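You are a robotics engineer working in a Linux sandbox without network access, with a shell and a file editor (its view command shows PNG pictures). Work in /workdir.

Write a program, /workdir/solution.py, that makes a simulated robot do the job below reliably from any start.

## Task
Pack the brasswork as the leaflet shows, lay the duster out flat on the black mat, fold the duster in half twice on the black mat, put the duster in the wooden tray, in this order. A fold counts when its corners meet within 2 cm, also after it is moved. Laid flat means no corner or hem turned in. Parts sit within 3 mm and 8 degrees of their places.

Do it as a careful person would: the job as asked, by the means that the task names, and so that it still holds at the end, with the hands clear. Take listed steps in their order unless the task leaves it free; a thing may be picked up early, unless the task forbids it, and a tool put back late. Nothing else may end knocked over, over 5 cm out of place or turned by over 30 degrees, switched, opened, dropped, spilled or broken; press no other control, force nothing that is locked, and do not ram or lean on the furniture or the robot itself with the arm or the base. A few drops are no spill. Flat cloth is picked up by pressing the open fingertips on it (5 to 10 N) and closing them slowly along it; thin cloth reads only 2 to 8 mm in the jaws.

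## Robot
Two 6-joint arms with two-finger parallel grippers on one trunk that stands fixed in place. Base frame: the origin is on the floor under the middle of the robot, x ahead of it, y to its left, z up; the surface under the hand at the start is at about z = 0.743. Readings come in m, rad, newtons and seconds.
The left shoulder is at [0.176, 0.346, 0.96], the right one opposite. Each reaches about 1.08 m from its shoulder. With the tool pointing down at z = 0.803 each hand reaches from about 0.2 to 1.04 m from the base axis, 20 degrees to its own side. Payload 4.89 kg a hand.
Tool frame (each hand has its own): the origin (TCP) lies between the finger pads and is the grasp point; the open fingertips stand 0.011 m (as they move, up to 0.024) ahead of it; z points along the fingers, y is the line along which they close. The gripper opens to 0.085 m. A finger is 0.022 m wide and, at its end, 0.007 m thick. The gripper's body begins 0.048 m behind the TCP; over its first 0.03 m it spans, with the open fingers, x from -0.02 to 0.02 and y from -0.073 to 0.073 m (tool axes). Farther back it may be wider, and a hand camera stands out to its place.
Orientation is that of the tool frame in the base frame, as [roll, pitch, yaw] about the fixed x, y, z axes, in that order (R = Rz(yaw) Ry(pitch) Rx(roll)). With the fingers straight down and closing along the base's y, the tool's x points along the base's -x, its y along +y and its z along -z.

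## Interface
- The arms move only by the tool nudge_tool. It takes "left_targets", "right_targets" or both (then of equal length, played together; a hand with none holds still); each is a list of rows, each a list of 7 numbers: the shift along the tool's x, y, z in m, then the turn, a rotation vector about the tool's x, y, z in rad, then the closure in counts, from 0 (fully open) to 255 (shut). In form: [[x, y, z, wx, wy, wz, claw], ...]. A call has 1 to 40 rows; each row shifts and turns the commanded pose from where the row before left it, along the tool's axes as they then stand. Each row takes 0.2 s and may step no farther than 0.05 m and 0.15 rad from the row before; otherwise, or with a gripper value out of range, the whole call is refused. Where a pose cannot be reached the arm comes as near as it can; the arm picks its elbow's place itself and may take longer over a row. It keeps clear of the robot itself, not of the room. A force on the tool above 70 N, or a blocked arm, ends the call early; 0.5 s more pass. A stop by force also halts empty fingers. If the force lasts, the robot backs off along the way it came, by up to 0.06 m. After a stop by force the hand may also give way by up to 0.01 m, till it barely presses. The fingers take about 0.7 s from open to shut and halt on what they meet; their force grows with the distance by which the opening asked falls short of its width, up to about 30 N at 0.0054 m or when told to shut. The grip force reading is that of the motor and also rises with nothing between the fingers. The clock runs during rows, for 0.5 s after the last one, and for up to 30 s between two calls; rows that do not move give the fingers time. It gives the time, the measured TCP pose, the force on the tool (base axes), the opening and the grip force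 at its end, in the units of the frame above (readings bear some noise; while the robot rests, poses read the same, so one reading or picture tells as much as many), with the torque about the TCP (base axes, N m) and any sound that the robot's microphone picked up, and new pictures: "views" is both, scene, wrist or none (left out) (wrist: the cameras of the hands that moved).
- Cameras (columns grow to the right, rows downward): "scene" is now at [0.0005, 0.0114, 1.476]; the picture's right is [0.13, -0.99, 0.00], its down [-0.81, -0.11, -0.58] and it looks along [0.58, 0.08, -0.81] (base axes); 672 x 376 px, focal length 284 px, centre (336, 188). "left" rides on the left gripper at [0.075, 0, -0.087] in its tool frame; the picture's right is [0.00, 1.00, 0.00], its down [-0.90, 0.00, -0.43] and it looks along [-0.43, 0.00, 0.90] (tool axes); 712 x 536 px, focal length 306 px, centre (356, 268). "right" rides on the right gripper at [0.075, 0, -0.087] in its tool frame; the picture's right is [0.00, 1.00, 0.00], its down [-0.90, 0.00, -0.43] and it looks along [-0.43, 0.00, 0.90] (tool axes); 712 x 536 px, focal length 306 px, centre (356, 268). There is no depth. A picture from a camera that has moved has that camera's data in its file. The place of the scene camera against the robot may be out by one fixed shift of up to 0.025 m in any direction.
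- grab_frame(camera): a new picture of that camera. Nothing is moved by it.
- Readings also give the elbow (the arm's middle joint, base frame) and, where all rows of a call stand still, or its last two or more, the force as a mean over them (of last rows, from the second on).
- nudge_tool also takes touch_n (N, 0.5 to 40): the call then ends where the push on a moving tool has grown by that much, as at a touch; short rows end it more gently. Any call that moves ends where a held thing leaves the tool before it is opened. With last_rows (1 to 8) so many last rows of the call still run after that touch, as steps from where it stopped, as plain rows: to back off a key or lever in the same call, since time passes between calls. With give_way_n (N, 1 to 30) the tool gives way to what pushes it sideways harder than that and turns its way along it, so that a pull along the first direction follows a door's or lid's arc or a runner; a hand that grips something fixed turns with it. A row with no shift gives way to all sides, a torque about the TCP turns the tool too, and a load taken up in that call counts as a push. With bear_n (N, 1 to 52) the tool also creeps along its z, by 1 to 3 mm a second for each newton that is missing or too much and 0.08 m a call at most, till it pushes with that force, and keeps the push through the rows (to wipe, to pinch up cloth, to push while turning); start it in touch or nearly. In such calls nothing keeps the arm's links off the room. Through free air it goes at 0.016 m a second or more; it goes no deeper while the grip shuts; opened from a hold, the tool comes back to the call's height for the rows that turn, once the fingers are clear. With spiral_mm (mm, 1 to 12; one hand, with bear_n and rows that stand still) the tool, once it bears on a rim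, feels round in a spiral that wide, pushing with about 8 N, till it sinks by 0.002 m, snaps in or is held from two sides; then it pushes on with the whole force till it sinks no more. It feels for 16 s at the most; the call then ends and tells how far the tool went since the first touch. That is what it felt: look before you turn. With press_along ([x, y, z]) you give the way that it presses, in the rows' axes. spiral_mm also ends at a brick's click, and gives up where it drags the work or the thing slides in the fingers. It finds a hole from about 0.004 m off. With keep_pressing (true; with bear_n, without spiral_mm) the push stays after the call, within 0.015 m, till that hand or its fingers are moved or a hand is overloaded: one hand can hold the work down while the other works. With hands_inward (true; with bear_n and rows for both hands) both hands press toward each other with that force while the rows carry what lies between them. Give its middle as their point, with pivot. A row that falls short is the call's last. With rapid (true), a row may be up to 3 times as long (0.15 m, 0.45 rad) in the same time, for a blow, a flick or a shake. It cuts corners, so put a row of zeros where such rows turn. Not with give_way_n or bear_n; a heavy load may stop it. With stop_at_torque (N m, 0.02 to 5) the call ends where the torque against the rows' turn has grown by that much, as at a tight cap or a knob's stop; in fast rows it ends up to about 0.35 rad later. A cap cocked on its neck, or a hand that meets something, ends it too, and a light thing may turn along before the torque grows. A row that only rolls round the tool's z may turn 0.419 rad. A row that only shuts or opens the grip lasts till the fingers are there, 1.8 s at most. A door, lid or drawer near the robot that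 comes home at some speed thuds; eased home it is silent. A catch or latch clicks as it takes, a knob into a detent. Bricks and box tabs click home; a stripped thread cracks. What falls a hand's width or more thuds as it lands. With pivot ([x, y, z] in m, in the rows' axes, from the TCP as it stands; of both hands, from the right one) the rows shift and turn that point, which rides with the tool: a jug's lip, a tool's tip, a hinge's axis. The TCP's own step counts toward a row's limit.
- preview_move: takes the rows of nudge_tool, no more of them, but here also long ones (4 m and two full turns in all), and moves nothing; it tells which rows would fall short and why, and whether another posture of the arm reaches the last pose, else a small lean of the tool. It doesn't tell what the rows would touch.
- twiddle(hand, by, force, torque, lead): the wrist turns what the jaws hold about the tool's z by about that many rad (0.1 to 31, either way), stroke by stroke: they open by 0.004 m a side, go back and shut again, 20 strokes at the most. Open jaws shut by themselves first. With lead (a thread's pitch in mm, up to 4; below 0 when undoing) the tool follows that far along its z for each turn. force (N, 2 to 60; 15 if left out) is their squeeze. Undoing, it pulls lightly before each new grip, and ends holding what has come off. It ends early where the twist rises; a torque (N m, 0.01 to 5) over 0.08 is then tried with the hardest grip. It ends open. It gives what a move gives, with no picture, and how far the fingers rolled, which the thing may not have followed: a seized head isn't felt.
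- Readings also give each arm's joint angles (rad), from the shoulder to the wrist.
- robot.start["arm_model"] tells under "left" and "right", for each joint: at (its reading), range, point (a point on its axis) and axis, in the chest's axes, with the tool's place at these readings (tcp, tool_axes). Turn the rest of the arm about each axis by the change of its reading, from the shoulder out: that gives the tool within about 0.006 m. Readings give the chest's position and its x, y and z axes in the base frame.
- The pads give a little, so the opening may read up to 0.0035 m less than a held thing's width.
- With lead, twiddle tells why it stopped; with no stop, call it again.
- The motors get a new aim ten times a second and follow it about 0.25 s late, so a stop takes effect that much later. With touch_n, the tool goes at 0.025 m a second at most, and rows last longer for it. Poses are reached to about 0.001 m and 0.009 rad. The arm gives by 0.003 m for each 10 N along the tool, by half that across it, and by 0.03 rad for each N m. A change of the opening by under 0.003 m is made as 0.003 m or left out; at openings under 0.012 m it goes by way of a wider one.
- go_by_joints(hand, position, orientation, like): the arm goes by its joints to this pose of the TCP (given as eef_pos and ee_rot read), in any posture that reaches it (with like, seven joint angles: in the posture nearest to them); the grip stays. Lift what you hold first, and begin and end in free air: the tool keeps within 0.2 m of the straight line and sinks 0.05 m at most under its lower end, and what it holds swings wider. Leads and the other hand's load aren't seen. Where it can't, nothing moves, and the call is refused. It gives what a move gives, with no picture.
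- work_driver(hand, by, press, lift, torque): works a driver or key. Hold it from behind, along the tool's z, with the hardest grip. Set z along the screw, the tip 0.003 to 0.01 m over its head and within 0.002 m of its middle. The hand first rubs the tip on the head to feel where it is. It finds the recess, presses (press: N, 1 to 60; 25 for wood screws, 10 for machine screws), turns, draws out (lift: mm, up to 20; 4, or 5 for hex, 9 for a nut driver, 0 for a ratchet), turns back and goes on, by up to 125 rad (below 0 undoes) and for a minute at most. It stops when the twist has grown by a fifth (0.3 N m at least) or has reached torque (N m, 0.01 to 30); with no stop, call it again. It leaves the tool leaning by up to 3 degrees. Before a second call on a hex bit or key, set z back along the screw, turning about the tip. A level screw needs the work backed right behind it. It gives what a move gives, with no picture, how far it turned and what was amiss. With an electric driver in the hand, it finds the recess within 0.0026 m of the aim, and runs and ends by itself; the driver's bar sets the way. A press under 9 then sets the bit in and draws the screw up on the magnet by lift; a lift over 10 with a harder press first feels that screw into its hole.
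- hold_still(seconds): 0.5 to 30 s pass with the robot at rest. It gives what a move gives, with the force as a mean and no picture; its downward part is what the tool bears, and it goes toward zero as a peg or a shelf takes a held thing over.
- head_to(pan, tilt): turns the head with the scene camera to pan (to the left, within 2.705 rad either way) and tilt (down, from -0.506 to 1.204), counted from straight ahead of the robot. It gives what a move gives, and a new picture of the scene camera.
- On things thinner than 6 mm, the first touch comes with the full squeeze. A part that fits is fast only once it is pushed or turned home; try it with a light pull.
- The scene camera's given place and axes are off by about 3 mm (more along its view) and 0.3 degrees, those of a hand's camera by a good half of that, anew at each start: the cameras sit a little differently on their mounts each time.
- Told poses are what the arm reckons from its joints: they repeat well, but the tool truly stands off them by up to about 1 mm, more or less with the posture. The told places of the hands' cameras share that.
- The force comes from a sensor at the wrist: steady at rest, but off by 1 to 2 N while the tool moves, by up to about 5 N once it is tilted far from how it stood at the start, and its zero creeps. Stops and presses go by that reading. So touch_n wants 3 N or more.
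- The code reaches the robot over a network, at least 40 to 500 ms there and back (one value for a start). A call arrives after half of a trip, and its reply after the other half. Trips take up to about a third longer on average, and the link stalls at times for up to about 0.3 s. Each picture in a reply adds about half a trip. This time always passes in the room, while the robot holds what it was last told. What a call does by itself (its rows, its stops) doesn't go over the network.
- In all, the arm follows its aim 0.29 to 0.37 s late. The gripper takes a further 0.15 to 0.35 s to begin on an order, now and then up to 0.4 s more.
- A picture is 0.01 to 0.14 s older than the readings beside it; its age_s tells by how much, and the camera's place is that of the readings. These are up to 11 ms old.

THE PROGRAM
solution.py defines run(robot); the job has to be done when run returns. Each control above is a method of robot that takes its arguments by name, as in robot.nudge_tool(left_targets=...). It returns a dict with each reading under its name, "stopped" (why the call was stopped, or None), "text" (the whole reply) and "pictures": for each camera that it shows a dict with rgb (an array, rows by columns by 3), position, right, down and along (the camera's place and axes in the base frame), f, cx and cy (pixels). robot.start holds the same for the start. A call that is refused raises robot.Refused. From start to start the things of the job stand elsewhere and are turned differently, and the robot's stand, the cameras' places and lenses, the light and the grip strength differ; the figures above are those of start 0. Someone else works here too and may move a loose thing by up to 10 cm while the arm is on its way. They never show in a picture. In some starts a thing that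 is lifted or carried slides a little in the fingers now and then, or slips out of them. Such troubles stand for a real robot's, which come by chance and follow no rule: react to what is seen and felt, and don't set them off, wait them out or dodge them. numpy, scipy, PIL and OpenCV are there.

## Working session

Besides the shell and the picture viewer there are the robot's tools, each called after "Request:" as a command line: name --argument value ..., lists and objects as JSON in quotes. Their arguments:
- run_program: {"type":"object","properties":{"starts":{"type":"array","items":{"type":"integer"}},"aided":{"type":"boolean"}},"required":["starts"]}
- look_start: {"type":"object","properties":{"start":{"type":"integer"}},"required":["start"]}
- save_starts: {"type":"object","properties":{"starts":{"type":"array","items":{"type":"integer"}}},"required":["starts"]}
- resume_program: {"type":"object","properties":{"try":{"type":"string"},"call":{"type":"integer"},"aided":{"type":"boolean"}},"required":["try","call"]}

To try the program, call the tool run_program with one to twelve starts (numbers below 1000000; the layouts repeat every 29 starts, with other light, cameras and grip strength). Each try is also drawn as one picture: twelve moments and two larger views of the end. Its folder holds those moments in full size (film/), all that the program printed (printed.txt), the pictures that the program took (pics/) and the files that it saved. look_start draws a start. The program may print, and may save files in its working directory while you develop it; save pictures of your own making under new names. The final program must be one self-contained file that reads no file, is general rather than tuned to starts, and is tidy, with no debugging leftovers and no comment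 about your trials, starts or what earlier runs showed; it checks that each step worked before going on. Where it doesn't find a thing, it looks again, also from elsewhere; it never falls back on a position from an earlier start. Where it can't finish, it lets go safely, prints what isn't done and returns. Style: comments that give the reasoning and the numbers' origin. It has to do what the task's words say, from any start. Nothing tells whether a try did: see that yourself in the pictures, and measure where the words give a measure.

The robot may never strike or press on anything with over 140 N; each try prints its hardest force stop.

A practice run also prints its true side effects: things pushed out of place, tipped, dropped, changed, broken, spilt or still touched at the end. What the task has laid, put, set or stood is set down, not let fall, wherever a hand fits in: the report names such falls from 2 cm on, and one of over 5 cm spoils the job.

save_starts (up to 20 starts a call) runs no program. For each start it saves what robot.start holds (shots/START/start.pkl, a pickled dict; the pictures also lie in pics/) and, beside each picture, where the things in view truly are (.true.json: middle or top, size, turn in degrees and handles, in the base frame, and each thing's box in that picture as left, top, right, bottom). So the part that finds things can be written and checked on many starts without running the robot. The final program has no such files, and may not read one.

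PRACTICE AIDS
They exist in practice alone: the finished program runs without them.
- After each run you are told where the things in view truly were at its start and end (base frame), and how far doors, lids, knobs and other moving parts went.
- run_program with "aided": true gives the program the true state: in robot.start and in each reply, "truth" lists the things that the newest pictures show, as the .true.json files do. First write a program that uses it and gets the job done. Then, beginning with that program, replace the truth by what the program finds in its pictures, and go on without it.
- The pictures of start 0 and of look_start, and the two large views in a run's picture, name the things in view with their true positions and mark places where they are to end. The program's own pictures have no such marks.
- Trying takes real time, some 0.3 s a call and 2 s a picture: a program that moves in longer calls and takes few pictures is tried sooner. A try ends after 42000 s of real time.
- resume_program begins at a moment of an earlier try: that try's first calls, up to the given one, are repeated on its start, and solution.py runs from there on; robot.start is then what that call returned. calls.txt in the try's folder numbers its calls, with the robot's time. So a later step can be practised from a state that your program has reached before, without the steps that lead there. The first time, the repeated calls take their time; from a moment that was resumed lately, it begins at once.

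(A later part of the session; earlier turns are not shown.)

Request:
run_program --starts '[30,31,32,33,34,35,36,37,38,39,40,41]' --aided true

```text
start 30: the program ran to its end; ended at 38 s after 32 calls; force stops 0; side effects: none; picture: runs/010_start30/film.png
truly, at the start (base frame, m): engine lamp middle [0.48, 0.574, 0.773], turned -112.0 degrees; safety valve middle [0.472, 0.479, 0.769], turned -158.0 degrees; engine lamp middle [0.632, 0.635, 0.773], turned 27.0 degrees; grease cup middle [0.566, 0.459, 0.758], turned 110.0 degrees; whistle middle [0.549, 0.4, 0.777], turned 80.0 degrees; grease cup middle [0.529, 0.702, 0.758], turned -57.0 degrees; duster middle [0.857, -0.337, 0.744], its own corners [[0.682, -0.125, 0.745], [0.653, -0.486, 0.746], [1.02, -0.545, 0.741], [1.059, -0.165, 0.741]], 100% lying open; black mat top [0.635, 0.1, 0.743], turned 90.0 degrees; brass tray top [0.57, -0.339, 0.745], turned -90.0 degrees; carrying block middle [0.67, 0.495, 0.752], turned -90.0 degrees; wooden tray middle [0.57, -0.339, 0.754], turned -90.0 degrees
truly, at the end (base frame, m): engine lamp middle [0.48, 0.574, 0.773], turned -112.0 degrees; safety valve middle [0.472, 0.479, 0.769], turned -158.0 degrees; engine lamp middle [0.632, 0.635, 0.773], turned 27.0 degrees; grease cup middle [0.566, 0.459, 0.758], turned 110.0 degrees; whistle middle [0.549, 0.4, 0.777], turned 80.0 degrees; grease cup middle [0.529, 0.702, 0.758], turned -57.0 degrees; duster middle [0.857, -0.337, 0.744], its own corners [[0.682, -0.125, 0.745], [0.653, -0.486, 0.746], [1.02, -0.545, 0.741], [1.059, -0.165, 0.741]], 100% lying open; black mat top [0.635, 0.1, 0.743], turned 90.0 degrees; brass tray top [0.57, -0.339, 0.745], turned -90.0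 degrees; carrying block middle [0.67, 0.495, 0.752], turned -90.0 degrees; wooden tray middle [0.57, -0.339, 0.754], turned -90.0 degrees

start 31: the program ran to its end; ended at 36 s after 32 calls; force stops 0; side effects: none; picture: runs/010_start31/film.png
truly, at the start (base frame, m): engine lamp middle [0.463, 0.373, 0.773], turned 7.0 degrees; safety valve middle [0.609, 0.577, 0.769], turned 143.0 degrees; engine lamp middle [0.435, 0.439, 0.773], turned 40.0 degrees; grease cup middle [0.364, 0.313, 0.758], turned -40.0 degrees; whistle middle [0.529, 0.459, 0.777], turned -87.0 degrees; grease cup middle [0.396, 0.367, 0.758], turned 4.0 degrees; duster middle [0.822, -0.454, 0.742], its own corners [[0.67, -0.223, 0.744], [0.603, -0.588, 0.762], [0.964, -0.677, 0.74], [1.04, -0.303, 0.741]], 100% lying open; black mat top [0.585, 0.0, 0.743], turned 90.0 degrees; brass tray top [0.518, -0.453, 0.745], turned -87.0 degrees; carrying block middle [0.62, 0.395, 0.752], turned -90.0 degrees; wooden tray middle [0.518, -0.453, 0.754], turned -87.0 degrees; leaflet middle [0.933, 0.425, 0.873], turned -88.0 degrees
truly, at the end (base frame, m): engine lamp middle [0.463, 0.373, 0.773], turned 7.0 degrees; safety valve middle [0.609, 0.577, 0.769], turned 143.0 degrees; engine lamp middle [0.435, 0.439, 0.773], turned 40.0 degrees; grease cup middle [0.364, 0.313, 0.758], turned -40.0 degrees; whistle middle [0.529, 0.459, 0.777], turned -87.0 degrees; grease cup middle [0.396, 0.367, 0.758], turned 4.0 degrees; duster middle [0.822, -0.454, 0.742], its own corners [[0.67, -0.223, 0.744], [0.603, -0.588, 0.762], [0.964, -0.677, 0.74], [1.04, -0.303, 0.741]], 100% lying open; black mat top [0.585, 0.0, 0.743], turned 90.0 degrees; brass tray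 top [0.518, -0.453, 0.745], turned -87.0 degrees; carrying block middle [0.62, 0.395, 0.752], turned -90.0 degrees; wooden tray middle [0.518, -0.453, 0.754], turned -87.0 degrees; leaflet middle [0.933, 0.425, 0.873], turned -88.0 degrees

start 32: the program ran to its end; ended at 50 s after 32 calls; force stops 0; side effects: none; picture: runs/010_start32/film.png
truly, at the start (base frame, m): engine lamp middle [0.457, 0.478, 0.773], turned 55.0 degrees; safety valve middle [0.526, 0.327, 0.769], turned -65.0 degrees; engine lamp middle [0.563, 0.391, 0.773], turned -72.0 degrees; grease cup middle [0.466, 0.363, 0.758], turned 162.0 degrees; whistle middle [0.647, 0.521, 0.777], turned 7.0 degrees; grease cup middle [0.553, 0.446, 0.758], turned 82.0 degrees; duster middle [0.901, -0.423, 0.741], its own corners [[0.705, -0.227, 0.744], [0.709, -0.61, 0.741], [1.088, -0.612, 0.741], [1.084, -0.23, 0.741]], 100% lying open; black mat top [0.635, 0.0, 0.743], turned 90.0 degrees; brass tray top [0.559, -0.461, 0.745], turned -85.0 degrees; carrying block middle [0.67, 0.395, 0.752], turned -90.0 degrees; leaflet middle [0.975, 0.382, 0.873], turned -90.0 degrees; wooden tray middle [0.559, -0.461, 0.754], turned -85.0 degrees
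truly, at the end (base frame, m): engine lamp middle [0.457, 0.478, 0.773], turned 55.0 degrees; safety valve middle [0.526, 0.327, 0.769], turned -65.0 degrees; engine lamp middle [0.563, 0.391, 0.773], turned -72.0 degrees; grease cup middle [0.466, 0.363, 0.758], turned 162.0 degrees; whistle middle [0.647, 0.521, 0.777], turned 7.0 degrees; grease cup middle [0.553, 0.446, 0.758], turned 82.0 degrees; duster middle [0.901, -0.423, 0.741], its own corners [[0.705, -0.227, 0.744], [0.709, -0.61, 0.741], [1.088, -0.612, 0.741], [1.084, -0.23, 0.741]], 100% lying open; black mat top [0.635, 0.0, 0.743], turned 90.0 degrees; brass tray top [0.559, -0.461, 0.745], turned -85.0 degrees; carrying block middle [0.67, 0.395, 0.752], turned -90.0 degrees; leaflet middle [0.975, 0.382, 0.873], turned -90.0 degrees; wooden tray middle [0.559, -0.461, 0.754], turned -85.0 degrees

start 33: the program ran to its end; ended at 35 s after 32 calls; force stops 0; side effects: none; picture: runs/010_start33/film.png
truly, at the start (base frame, m): engine lamp middle [0.419, 0.571, 0.773], turned 125.0 degrees; safety valve middle [0.44, 0.414, 0.769], turned 178.0 degrees; engine lamp middle [0.485, 0.655, 0.773], turned -94.0 degrees; grease cup middle [0.354, 0.447, 0.758], turned -2.0 degrees; whistle middle [0.37, 0.663, 0.777], turned 171.0 degrees; grease cup middle [0.46, 0.498, 0.758], turned 38.0 degrees; duster middle [0.732, -0.321, 0.745], its own corners [[0.533, -0.141, 0.744], [0.544, -0.498, 0.741], [0.921, -0.507, 0.741], [0.911, -0.125, 0.741]], 100% lying open; black mat top [0.535, 0.1, 0.743], turned 90.0 degrees; brass tray top [0.47, -0.32, 0.745], turned -90.0 degrees; carrying block middle [0.57, 0.495, 0.752], turned -90.0 degrees; wooden tray middle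 [0.47, -0.32, 0.754], turned -90.0 degrees; leaflet middle [0.889, 0.449, 0.873], turned -87.0 degrees
truly, at the end (base frame, m): engine lamp middle [0.419, 0.571, 0.773], turned 125.0 degrees; safety valve middle [0.44, 0.414, 0.769], turned 178.0 degrees; engine lamp middle [0.485, 0.655, 0.773], turned -94.0 degrees; grease cup middle [0.354, 0.447, 0.758], turned -2.0 degrees; whistle middle [0.37, 0.663, 0.777], turned 171.0 degrees; grease cup middle [0.46, 0.498, 0.758], turned 38.0 degrees; duster middle [0.732, -0.321, 0.745], its own corners [[0.533, -0.141, 0.744], [0.544, -0.498, 0.741], [0.921, -0.507, 0.741], [0.911, -0.125, 0.741]], 100% lying open; black mat top [0.535, 0.1, 0.743], turned 90.0 degrees; brass tray top [0.47, -0.32, 0.745], turned -90.0 degrees; carrying block middle [0.57, 0.495, 0.752], turned -90.0 degrees; wooden tray middle [0.47, -0.32, 0.754], turned -90.0 degrees

start 34: the program ran to its end; ended at 43 s after 32 calls; force stops 0; side effects: none; picture: runs/010_start34/film.png
truly, at the start (base frame, m): engine lamp middle [0.476, 0.605, 0.773], turned 166.0 degrees; safety valve middle [0.485, 0.67, 0.769], turned 98.0 degrees; engine lamp middle [0.546, 0.454, 0.773], turned -94.0 degrees; grease cup middle [0.519, 0.519, 0.758], turned 114.0 degrees; whistle middle [0.541, 0.563, 0.777], turned 88.0 degrees; grease cup middle [0.465, 0.459, 0.758], turned 141.0 degrees; duster middle [0.833, -0.337, 0.745], its own corners [[0.63, -0.171, 0.744], [0.649, -0.521, 0.741], [1.027, -0.516, 0.741], [1.006, -0.137, 0.741]], 100% lying open; black mat top [0.635, 0.1, 0.743], turned 90.0 degrees; brass tray top [0.57, -0.32, 0.745], turned -90.0 degrees; carrying block middle [0.67, 0.495, 0.752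], turned -90.0 degrees; wooden tray middle [0.57, -0.32, 0.754], turned -90.0 degrees; leaflet middle [0.95, 0.435, 0.873], turned -77.0 degrees
truly, at the end (base frame, m): engine lamp middle [0.476, 0.605, 0.773], turned 166.0 degrees; safety valve middle [0.485, 0.67, 0.769], turned 98.0 degrees; engine lamp middle [0.546, 0.454, 0.773], turned -94.0 degrees; grease cup middle [0.519, 0.519, 0.758], turned 114.0 degrees; whistle middle [0.541, 0.563, 0.777], turned 88.0 degrees; grease cup middle [0.465, 0.459, 0.758], turned 141.0 degrees; duster middle [0.833, -0.337, 0.745], its own corners [[0.63, -0.171, 0.744], [0.649, -0.521, 0.741], [1.027, -0.516, 0.741], [1.006, -0.137, 0.741]], 100% lying open; black mat top [0.635, 0.1, 0.743], turned 90.0 degrees; brass tray top [0.57, -0.32, 0.745], turned -90.0 degrees; carrying block middle [0.67, 0.495, 0.752], turned -90.0 degrees; wooden tray middle [0.57, -0.32, 0.754], turned -90.0 degrees; leaflet middle [0.95, 0.435, 0.873], turned -77.0 degrees

start 35: the program ran to its end; ended at 41 s after 32 calls; force stops 0; side effects: none; picture: runs/010_start35/film.png
truly, at the start (base frame, m): engine lamp middle [0.362, 0.587, 0.773], turned -53.0 degrees; safety valve middle [0.429, 0.679, 0.769], turned 62.0 degrees; engine lamp middle [0.459, 0.452, 0.773], turned -114.0 degrees; grease cup middle [0.396, 0.433, 0.758], turned -38.0 degrees; whistle middle [0.612, 0.66, 0.777], turned -85.0 degrees; grease cup middle [0.362, 0.488, 0.758], turned -110.0 degrees; duster middle [0.749, -0.333, 0.744], its own corners [[0.542, -0.159, 0.744], [0.572, -0.518, 0.751], [0.946, -0.509, 0.741], [0.915, -0.128, 0.741]], 99% lying open; black mat top [0.535, 0.1, 0.743], turned 90.0 degrees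; brass tray top [0.473, -0.367, 0.745], turned -91.0 degrees; wooden tray middle [0.473, -0.367, 0.754], turned -91.0 degrees
truly, at the end (base frame, m): engine lamp middle [0.459, 0.452, 0.773], turned -114.0 degrees; grease cup middle [0.396, 0.433, 0.758], turned -38.0 degrees; whistle middle [0.612, 0.66, 0.777], turned -85.0 degrees; grease cup middle [0.362, 0.488, 0.758], turned -110.0 degrees; duster middle [0.749, -0.333, 0.744], its own corners [[0.542, -0.159, 0.744], [0.572, -0.518, 0.751], [0.946, -0.509, 0.741], [0.915, -0.128, 0.741]], 99% lying open; black mat top [0.535, 0.1, 0.743], turned 90.0 degrees; brass tray top [0.473, -0.367, 0.745], turned -91.0 degrees; carrying block middle [0.57, 0.495, 0.752], turned -90.0 degrees; leaflet middle [0.885, 0.465, 0.873], turned -92.0 degrees; wooden tray middle [0.473, -0.367, 0.754], turned -91.0 degrees

start 36: the program ran to its end; ended at 55 s after 32 calls; force stops 0; side effects: none; picture: runs/010_start36/film.png
truly, at the start (base frame, m): engine lamp middle [0.529, 0.445, 0.773], turned 14.0 degrees; safety valve middle [0.569, 0.644, 0.769], turned 71.0 degrees; engine lamp middle [0.723, 0.606, 0.773], turned -178.0 degrees; grease cup middle [0.514, 0.52, 0.758], turned 92.0 degrees; whistle middle [0.475, 0.617, 0.777], turned 109.0 degrees; grease cup middle [0.443, 0.457, 0.758], turned -164.0 degrees; duster middle [0.853, -0.369, 0.744], its own corners [[0.678, -0.157, 0.744], [0.649, -0.531, 0.769], [1.016, -0.578, 0.741], [1.055, -0.198, 0.741]], 100% lying open; black mat top [0.635, 0.05, 0.743], turned 90.0 degrees; brass tray top [0.562, -0.402, 0.745], turned -94.0 degrees; carrying block middle [0.67, 0.445, 0.752], turned -90.0 degrees; leaflet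 middle [0.967, 0.444, 0.873], turned -92.0 degrees; wooden tray middle [0.562, -0.402, 0.754], turned -94.0 degrees
truly, at the end (base frame, m): engine lamp middle [0.529, 0.445, 0.773], turned 14.0 degrees; safety valve middle [0.569, 0.644, 0.769], turned 71.0 degrees; engine lamp middle [0.723, 0.606, 0.773], turned -178.0 degrees; grease cup middle [0.514, 0.52, 0.758], turned 92.0 degrees; whistle middle [0.475, 0.617, 0.777], turned 109.0 degrees; grease cup middle [0.443, 0.457, 0.758], turned -164.0 degrees; duster middle [0.853, -0.369, 0.744], its own corners [[0.678, -0.157, 0.744], [0.649, -0.531, 0.769], [1.016, -0.578, 0.741], [1.055, -0.198, 0.741]], 100% lying open; black mat top [0.635, 0.05, 0.743], turned 90.0 degrees; brass tray top [0.562, -0.402, 0.745], turned -94.0 degrees; carrying block middle [0.67, 0.445, 0.752], turned -90.0 degrees; wooden tray middle [0.562, -0.402, 0.754], turned -94.0 degrees

start 37: the program ran to its end; ended at 43 s after 32 calls; force stops 0; side effects: none; picture: runs/010_start37/film.png
truly, at the start (base frame, m): engine lamp middle [0.455, 0.423, 0.773], turned -64.0 degrees; safety valve middle [0.499, 0.328, 0.769], turned -82.0 degrees; engine lamp middle [0.405, 0.34, 0.773], turned -138.0 degrees; grease cup middle [0.519, 0.42, 0.758], turned 128.0 degrees; whistle middle [0.528, 0.519, 0.777], turned -14.0 degrees; grease cup middle [0.466, 0.493, 0.758], turned 47.0 degrees; duster middle [0.831, -0.41, 0.742], its own corners [[0.607, -0.258, 0.752], [0.673, -0.625, 0.741], [1.045, -0.565, 0.741], [0.978, -0.189, 0.741]], 100% lying open; black mat top [0.585, 0.0, 0.743], turned 90.0 degrees; brass tray top [0.507, -0.431, 0.745], turned -92.0 degrees; leaflet middle [0.923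, 0.334, 0.873], turned -91.0 degrees; carrying block middle [0.62, 0.395, 0.752], turned -90.0 degrees; wooden tray middle [0.507, -0.431, 0.754], turned -92.0 degrees
truly, at the end (base frame, m): engine lamp middle [0.455, 0.423, 0.773], turned -64.0 degrees; safety valve middle [0.499, 0.328, 0.769], turned -82.0 degrees; engine lamp middle [0.405, 0.34, 0.773], turned -138.0 degrees; grease cup middle [0.519, 0.42, 0.758], turned 128.0 degrees; whistle middle [0.528, 0.519, 0.777], turned -14.0 degrees; grease cup middle [0.466, 0.493, 0.758], turned 47.0 degrees; duster middle [0.831, -0.41, 0.742], its own corners [[0.607, -0.258, 0.752], [0.673, -0.625, 0.741], [1.045, -0.565, 0.741], [0.978, -0.189, 0.741]], 100% lying open; black mat top [0.585, 0.0, 0.743], turned 90.0 degrees; brass tray top [0.507, -0.431, 0.745], turned -92.0 degrees; carrying block middle [0.62, 0.395, 0.752], turned -90.0 degrees; wooden tray middle [0.507, -0.431, 0.754], turned -92.0 degrees; leaflet middle [0.923, 0.334, 0.873], turned -91.0 degrees

start 38: the program ran to its end; ended at 39 s after 32 calls; force stops 0; side effects: none; picture: runs/010_start38/film.png
truly, at the start (base frame, m): engine lamp middle [0.421, 0.66, 0.773], turned 98.0 degrees; safety valve middle [0.392, 0.568, 0.769], turned 82.0 degrees; engine lamp middle [0.418, 0.438, 0.773], turned 93.0 degrees; grease cup middle [0.426, 0.496, 0.758], turned 85.0 degrees; whistle middle [0.33, 0.421, 0.777], turned 167.0 degrees; grease cup middle [0.318, 0.478, 0.758], turned -70.0 degrees; duster middle [0.695, -0.319, 0.745], its own corners [[0.501, -0.133, 0.744], [0.502, -0.489, 0.741], [0.878, -0.511, 0.741], [0.879, -0.128, 0.741]], 100% lying open; black mat top [0.485, 0.1,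 0.743], turned 90.0 degrees; brass tray top [0.42, -0.32, 0.745], turned -90.0 degrees; carrying block middle [0.52, 0.495, 0.752], turned -90.0 degrees; leaflet middle [0.801, 0.444, 0.873], turned -83.0 degrees; wooden tray middle [0.42, -0.32, 0.754], turned -90.0 degrees
truly, at the end (base frame, m): engine lamp middle [0.421, 0.66, 0.773], turned 98.0 degrees; safety valve middle [0.392, 0.568, 0.769], turned 82.0 degrees; engine lamp middle [0.418, 0.438, 0.773], turned 93.0 degrees; grease cup middle [0.426, 0.496, 0.758], turned 85.0 degrees; whistle middle [0.33, 0.421, 0.777], turned 167.0 degrees; grease cup middle [0.318, 0.478, 0.758], turned -70.0 degrees; duster middle [0.695, -0.319, 0.745], its own corners [[0.501, -0.133, 0.744], [0.502, -0.489, 0.741], [0.878, -0.511, 0.741], [0.879, -0.128, 0.741]], 100% lying open; black mat top [0.485, 0.1, 0.743], turned 90.0 degrees; brass tray top [0.42, -0.32, 0.745], turned -90.0 degrees; carrying block middle [0.52, 0.495, 0.752], turned -90.0 degrees; wooden tray middle [0.42, -0.32, 0.754], turned -90.0 degrees; leaflet middle [0.801, 0.444, 0.873], turned -83.0 degrees

start 39: the program ran to its end; ended at 43 s after 32 calls; force stops 0; side effects: none; picture: runs/010_start39/film.png
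truly, at the start (base frame, m): engine lamp middle [0.419, 0.443, 0.773], turned 170.0 degrees; safety valve middle [0.498, 0.36, 0.769], turned 169.0 degrees; engine lamp middle [0.424, 0.545, 0.773], turned -157.0 degrees; grease cup middle [0.389, 0.334, 0.758], turned -97.0 degrees; whistle middle [0.62, 0.533, 0.777], turned 23.0 degrees; grease cup middle [0.525, 0.533, 0.758], turned -178.0 degrees; duster middle [0.843, -0.4, 0.741], its own corners [[0.63, -0.223, 0.744], [0.67, -0.604, 0.741], [1.047, -0.571, 0.741], [1.007, -0.19, 0.741]], 100% lying open; black mat top [0.585, 0.0, 0.743], turned 90.0 degrees; brass tray top [0.51, -0.448, 0.745], turned -84.0 degrees; wooden tray middle [0.51, -0.448, 0.754], turned -84.0 degrees; carrying block middle [0.62, 0.395, 0.752], turned -90.0 degrees
truly, at the end (base frame, m): engine lamp middle [0.419, 0.443, 0.773], turned 170.0 degrees; safety valve middle [0.498, 0.36, 0.769], turned 169.0 degrees; engine lamp middle [0.424, 0.545, 0.773], turned -157.0 degrees; grease cup middle [0.389, 0.334, 0.758], turned -97.0 degrees; whistle middle [0.62, 0.533, 0.777], turned 23.0 degrees; grease cup middle [0.525, 0.533, 0.758], turned -178.0 degrees; duster middle [0.843, -0.4, 0.741], its own corners [[0.63, -0.223, 0.744], [0.67, -0.604, 0.741], [1.047, -0.571, 0.741], [1.007, -0.19, 0.741]], 100% lying open; black mat top [0.585, 0.0, 0.743], turned 90.0 degrees; brass tray top [0.51, -0.448, 0.745], turned -84.0 degrees; carrying block middle [0.62, 0.395, 0.752], turned -90.0 degrees; wooden tray middle [0.51, -0.448, 0.754], turned -84.0 degrees; leaflet middle [0.916, 0.353, 0.873], turned -90.0 degrees

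start 40: the program ran to its end; ended at 46 s after 32 calls; force stops 0; side effects: none; picture: runs/010_start40/film.png
truly, at the start (base frame, m): engine lamp middle [0.53, 0.639, 0.773], turned 37.0 degrees; safety valve middle [0.438, 0.368, 0.769], turned 167.0 degrees; engine lamp middle [0.613, 0.576, 0.773], turned 6.0 degrees; grease cup middle [0.551, 0.468, 0.758], turned 115.0 degrees; whistle middle [0.535, 0.359, 0.777], turned -116.0 degrees; grease cup middle [0.447, 0.5, 0.758], turned -77.0 degrees; duster middle [0.864, -0.415, 0.742], its own corners [[0.739, -0.169, 0.744], [0.632, -0.525, 0.767], [0.979, -0.643, 0.716], [1.097, -0.29, 0.741]], 100% lying open; black mat top [0.635, 0.05, 0.743], turned 90.0 degrees; brass tray top [0.56, -0.388, 0.745], turned -91.0 degrees; carrying block middle [0.67, 0.445, 0.752], turned -90.0 degrees; wooden tray middle [0.56, -0.388, 0.754], turned -91.0 degrees; leaflet middle [0.958, 0.415, 0.873], turned -90.0 degrees
truly, at the end (base frame, m): engine lamp middle [0.53, 0.639, 0.773], turned 37.0 degrees; safety valve middle [0.438, 0.368, 0.769], turned 167.0 degrees; engine lamp middle [0.613, 0.576, 0.773], turned 6.0 degrees; grease cup middle [0.551, 0.468, 0.758], turned 115.0 degrees; whistle middle [0.535, 0.359, 0.777], turned -116.0 degrees; duster middle [0.864, -0.415, 0.742], its own corners [[0.739, -0.169, 0.744], [0.632, -0.525, 0.767], [0.979, -0.643, 0.716], [1.097, -0.29, 0.741]], 100% lying open; black mat top [0.635, 0.05, 0.743], turned 90.0 degrees; brass tray top [0.56, -0.388, 0.745], turned -91.0 degrees; carrying block middle [0.67, 0.445, 0.752], turned -90.0 degrees; wooden tray middle [0.56, -0.388, 0.754], turned -91.0 degrees; leaflet middle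 [0.958, 0.415, 0.873], turned -90.0 degrees

start 41: the program ran to its end; ended at 46 s after 32 calls; force stops 0; side effects: none; picture: runs/010_start41/film.png
truly, at the start (base frame, m): engine lamp middle [0.679, 0.647, 0.773], turned -57.0 degrees; safety valve middle [0.471, 0.413, 0.769], turned -53.0 degrees; engine lamp middle [0.42, 0.478, 0.773], turned -82.0 degrees; grease cup middle [0.514, 0.492, 0.758], turned 68.0 degrees; whistle middle [0.524, 0.591, 0.777], turned 131.0 degrees; grease cup middle [0.438, 0.564, 0.758], turned 13.0 degrees; duster middle [0.791, -0.324, 0.744], its own corners [[0.609, -0.121, 0.744], [0.59, -0.486, 0.757], [0.961, -0.526, 0.741], [0.987, -0.145, 0.741]], 100% lying open; black mat top [0.585, 0.1, 0.743], turned 90.0 degrees; brass tray top [0.509, -0.337, 0.745], turned -92.0 degrees; carrying block middle [0.62, 0.495, 0.752], turned -90.0 degrees; leaflet middle [0.909, 0.443, 0.873], turned -80.0 degrees; wooden tray middle [0.509, -0.337, 0.754], turned -92.0 degrees
truly, at the end (base frame, m): engine lamp middle [0.679, 0.647, 0.773], turned -57.0 degrees; safety valve middle [0.471, 0.413, 0.769], turned -53.0 degrees; engine lamp middle [0.42, 0.478, 0.773], turned -82.0 degrees; grease cup middle [0.514, 0.492, 0.758], turned 68.0 degrees; whistle middle [0.524, 0.591, 0.777], turned 131.0 degrees; grease cup middle [0.438, 0.564, 0.758], turned 13.0 degrees; duster middle [0.791, -0.324, 0.744], its own corners [[0.609, -0.121, 0.744], [0.59, -0.486, 0.757], [0.961, -0.526, 0.741], [0.987, -0.145, 0.741]], 100% lying open; black mat top [0.585, 0.1, 0.743], turned 90.0 degrees; brass tray top [0.509, -0.337, 0.745], turned -92.0 degrees; carrying block middle [0.62, 0.495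, 0.752], turned -90.0 degrees; wooden tray middle [0.509, -0.337, 0.754], turned -92.0 degrees; leaflet middle [0.909, 0.443, 0.873], turned -80.0 degrees
```

```bash
cd /workdir; cat > dev/pk.py <<'E'
import sys,pickle,numpy as np
from PIL import Image, ImageDraw
out=sys.argv[1]; cols=int(sys.argv[2]); sc=float(sys.argv[3]); crop=eval(sys.argv[4]); fs=sys.argv[5:]
ims=[]
for f in fs:
    d=pickle.load(open(f,'rb')); i=Image.fromarray(d['pic']['rgb']).rotate(180)
    if crop: i=i.crop(crop)
    i=i.resize((int(i.size[0]*sc),int(i.size[1]*sc)),Image.LANCZOS); ImageDraw.Draw(i).text((3,3),f[9:],fill=(255,0,255)); ims.append(i)
w,h=ims[0].size
M=Image.new('RGB',(w*cols,h*((len(ims)+cols-1)//cols)))
for k,i in enumerate(ims): M.paste(i,(w*(k%cols),h*(k//cols)))
M.save(out)
E
python dev/pk.py dev/m.png 4 0.6 None runs/010_*/survey2.pkl; python dev/pk.py dev/m2.png 4 0.7 "(60,150,652,536)" runs/010_*/leaflet.pkl
```

```text
(no output)
```

View /workdir/dev/m.png

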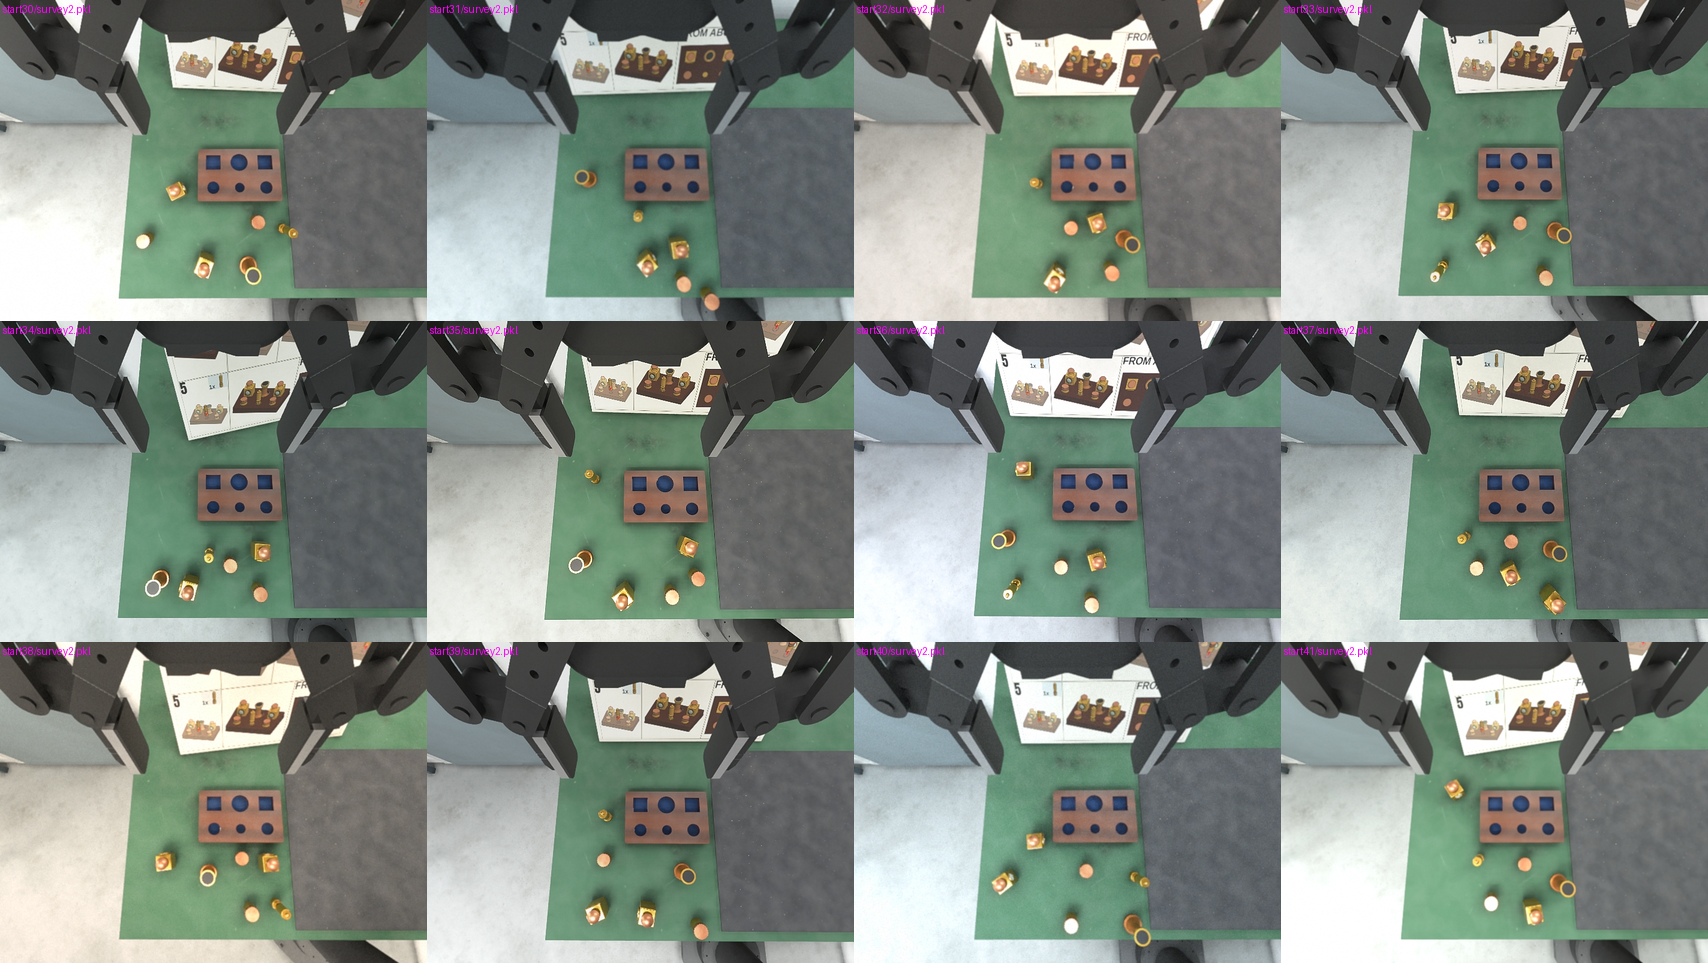

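View /workdir/dev/m2.png

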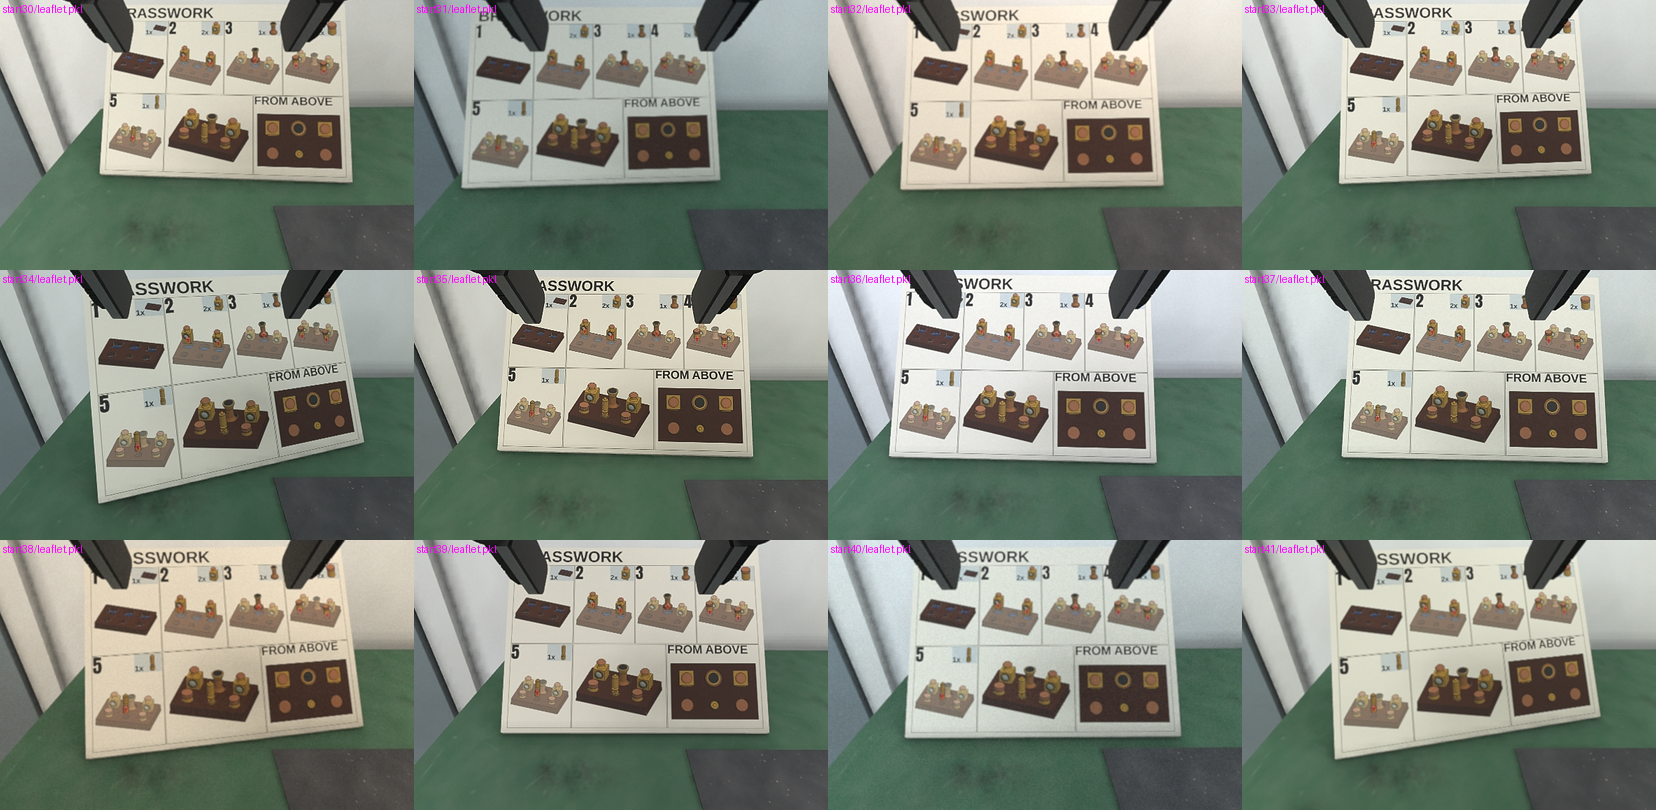

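```bash
cd /workdir; python dev/pk.py dev/m.png 4 2.0 "(256,250,456,500)" runs/010_start3[059]/side*.pkl; python dev/pk.py dev/m2.png 6 1.2 "(236,170,476,420)" runs/010_start3[0145]/part*.pkl
```

```text
(no output)
```

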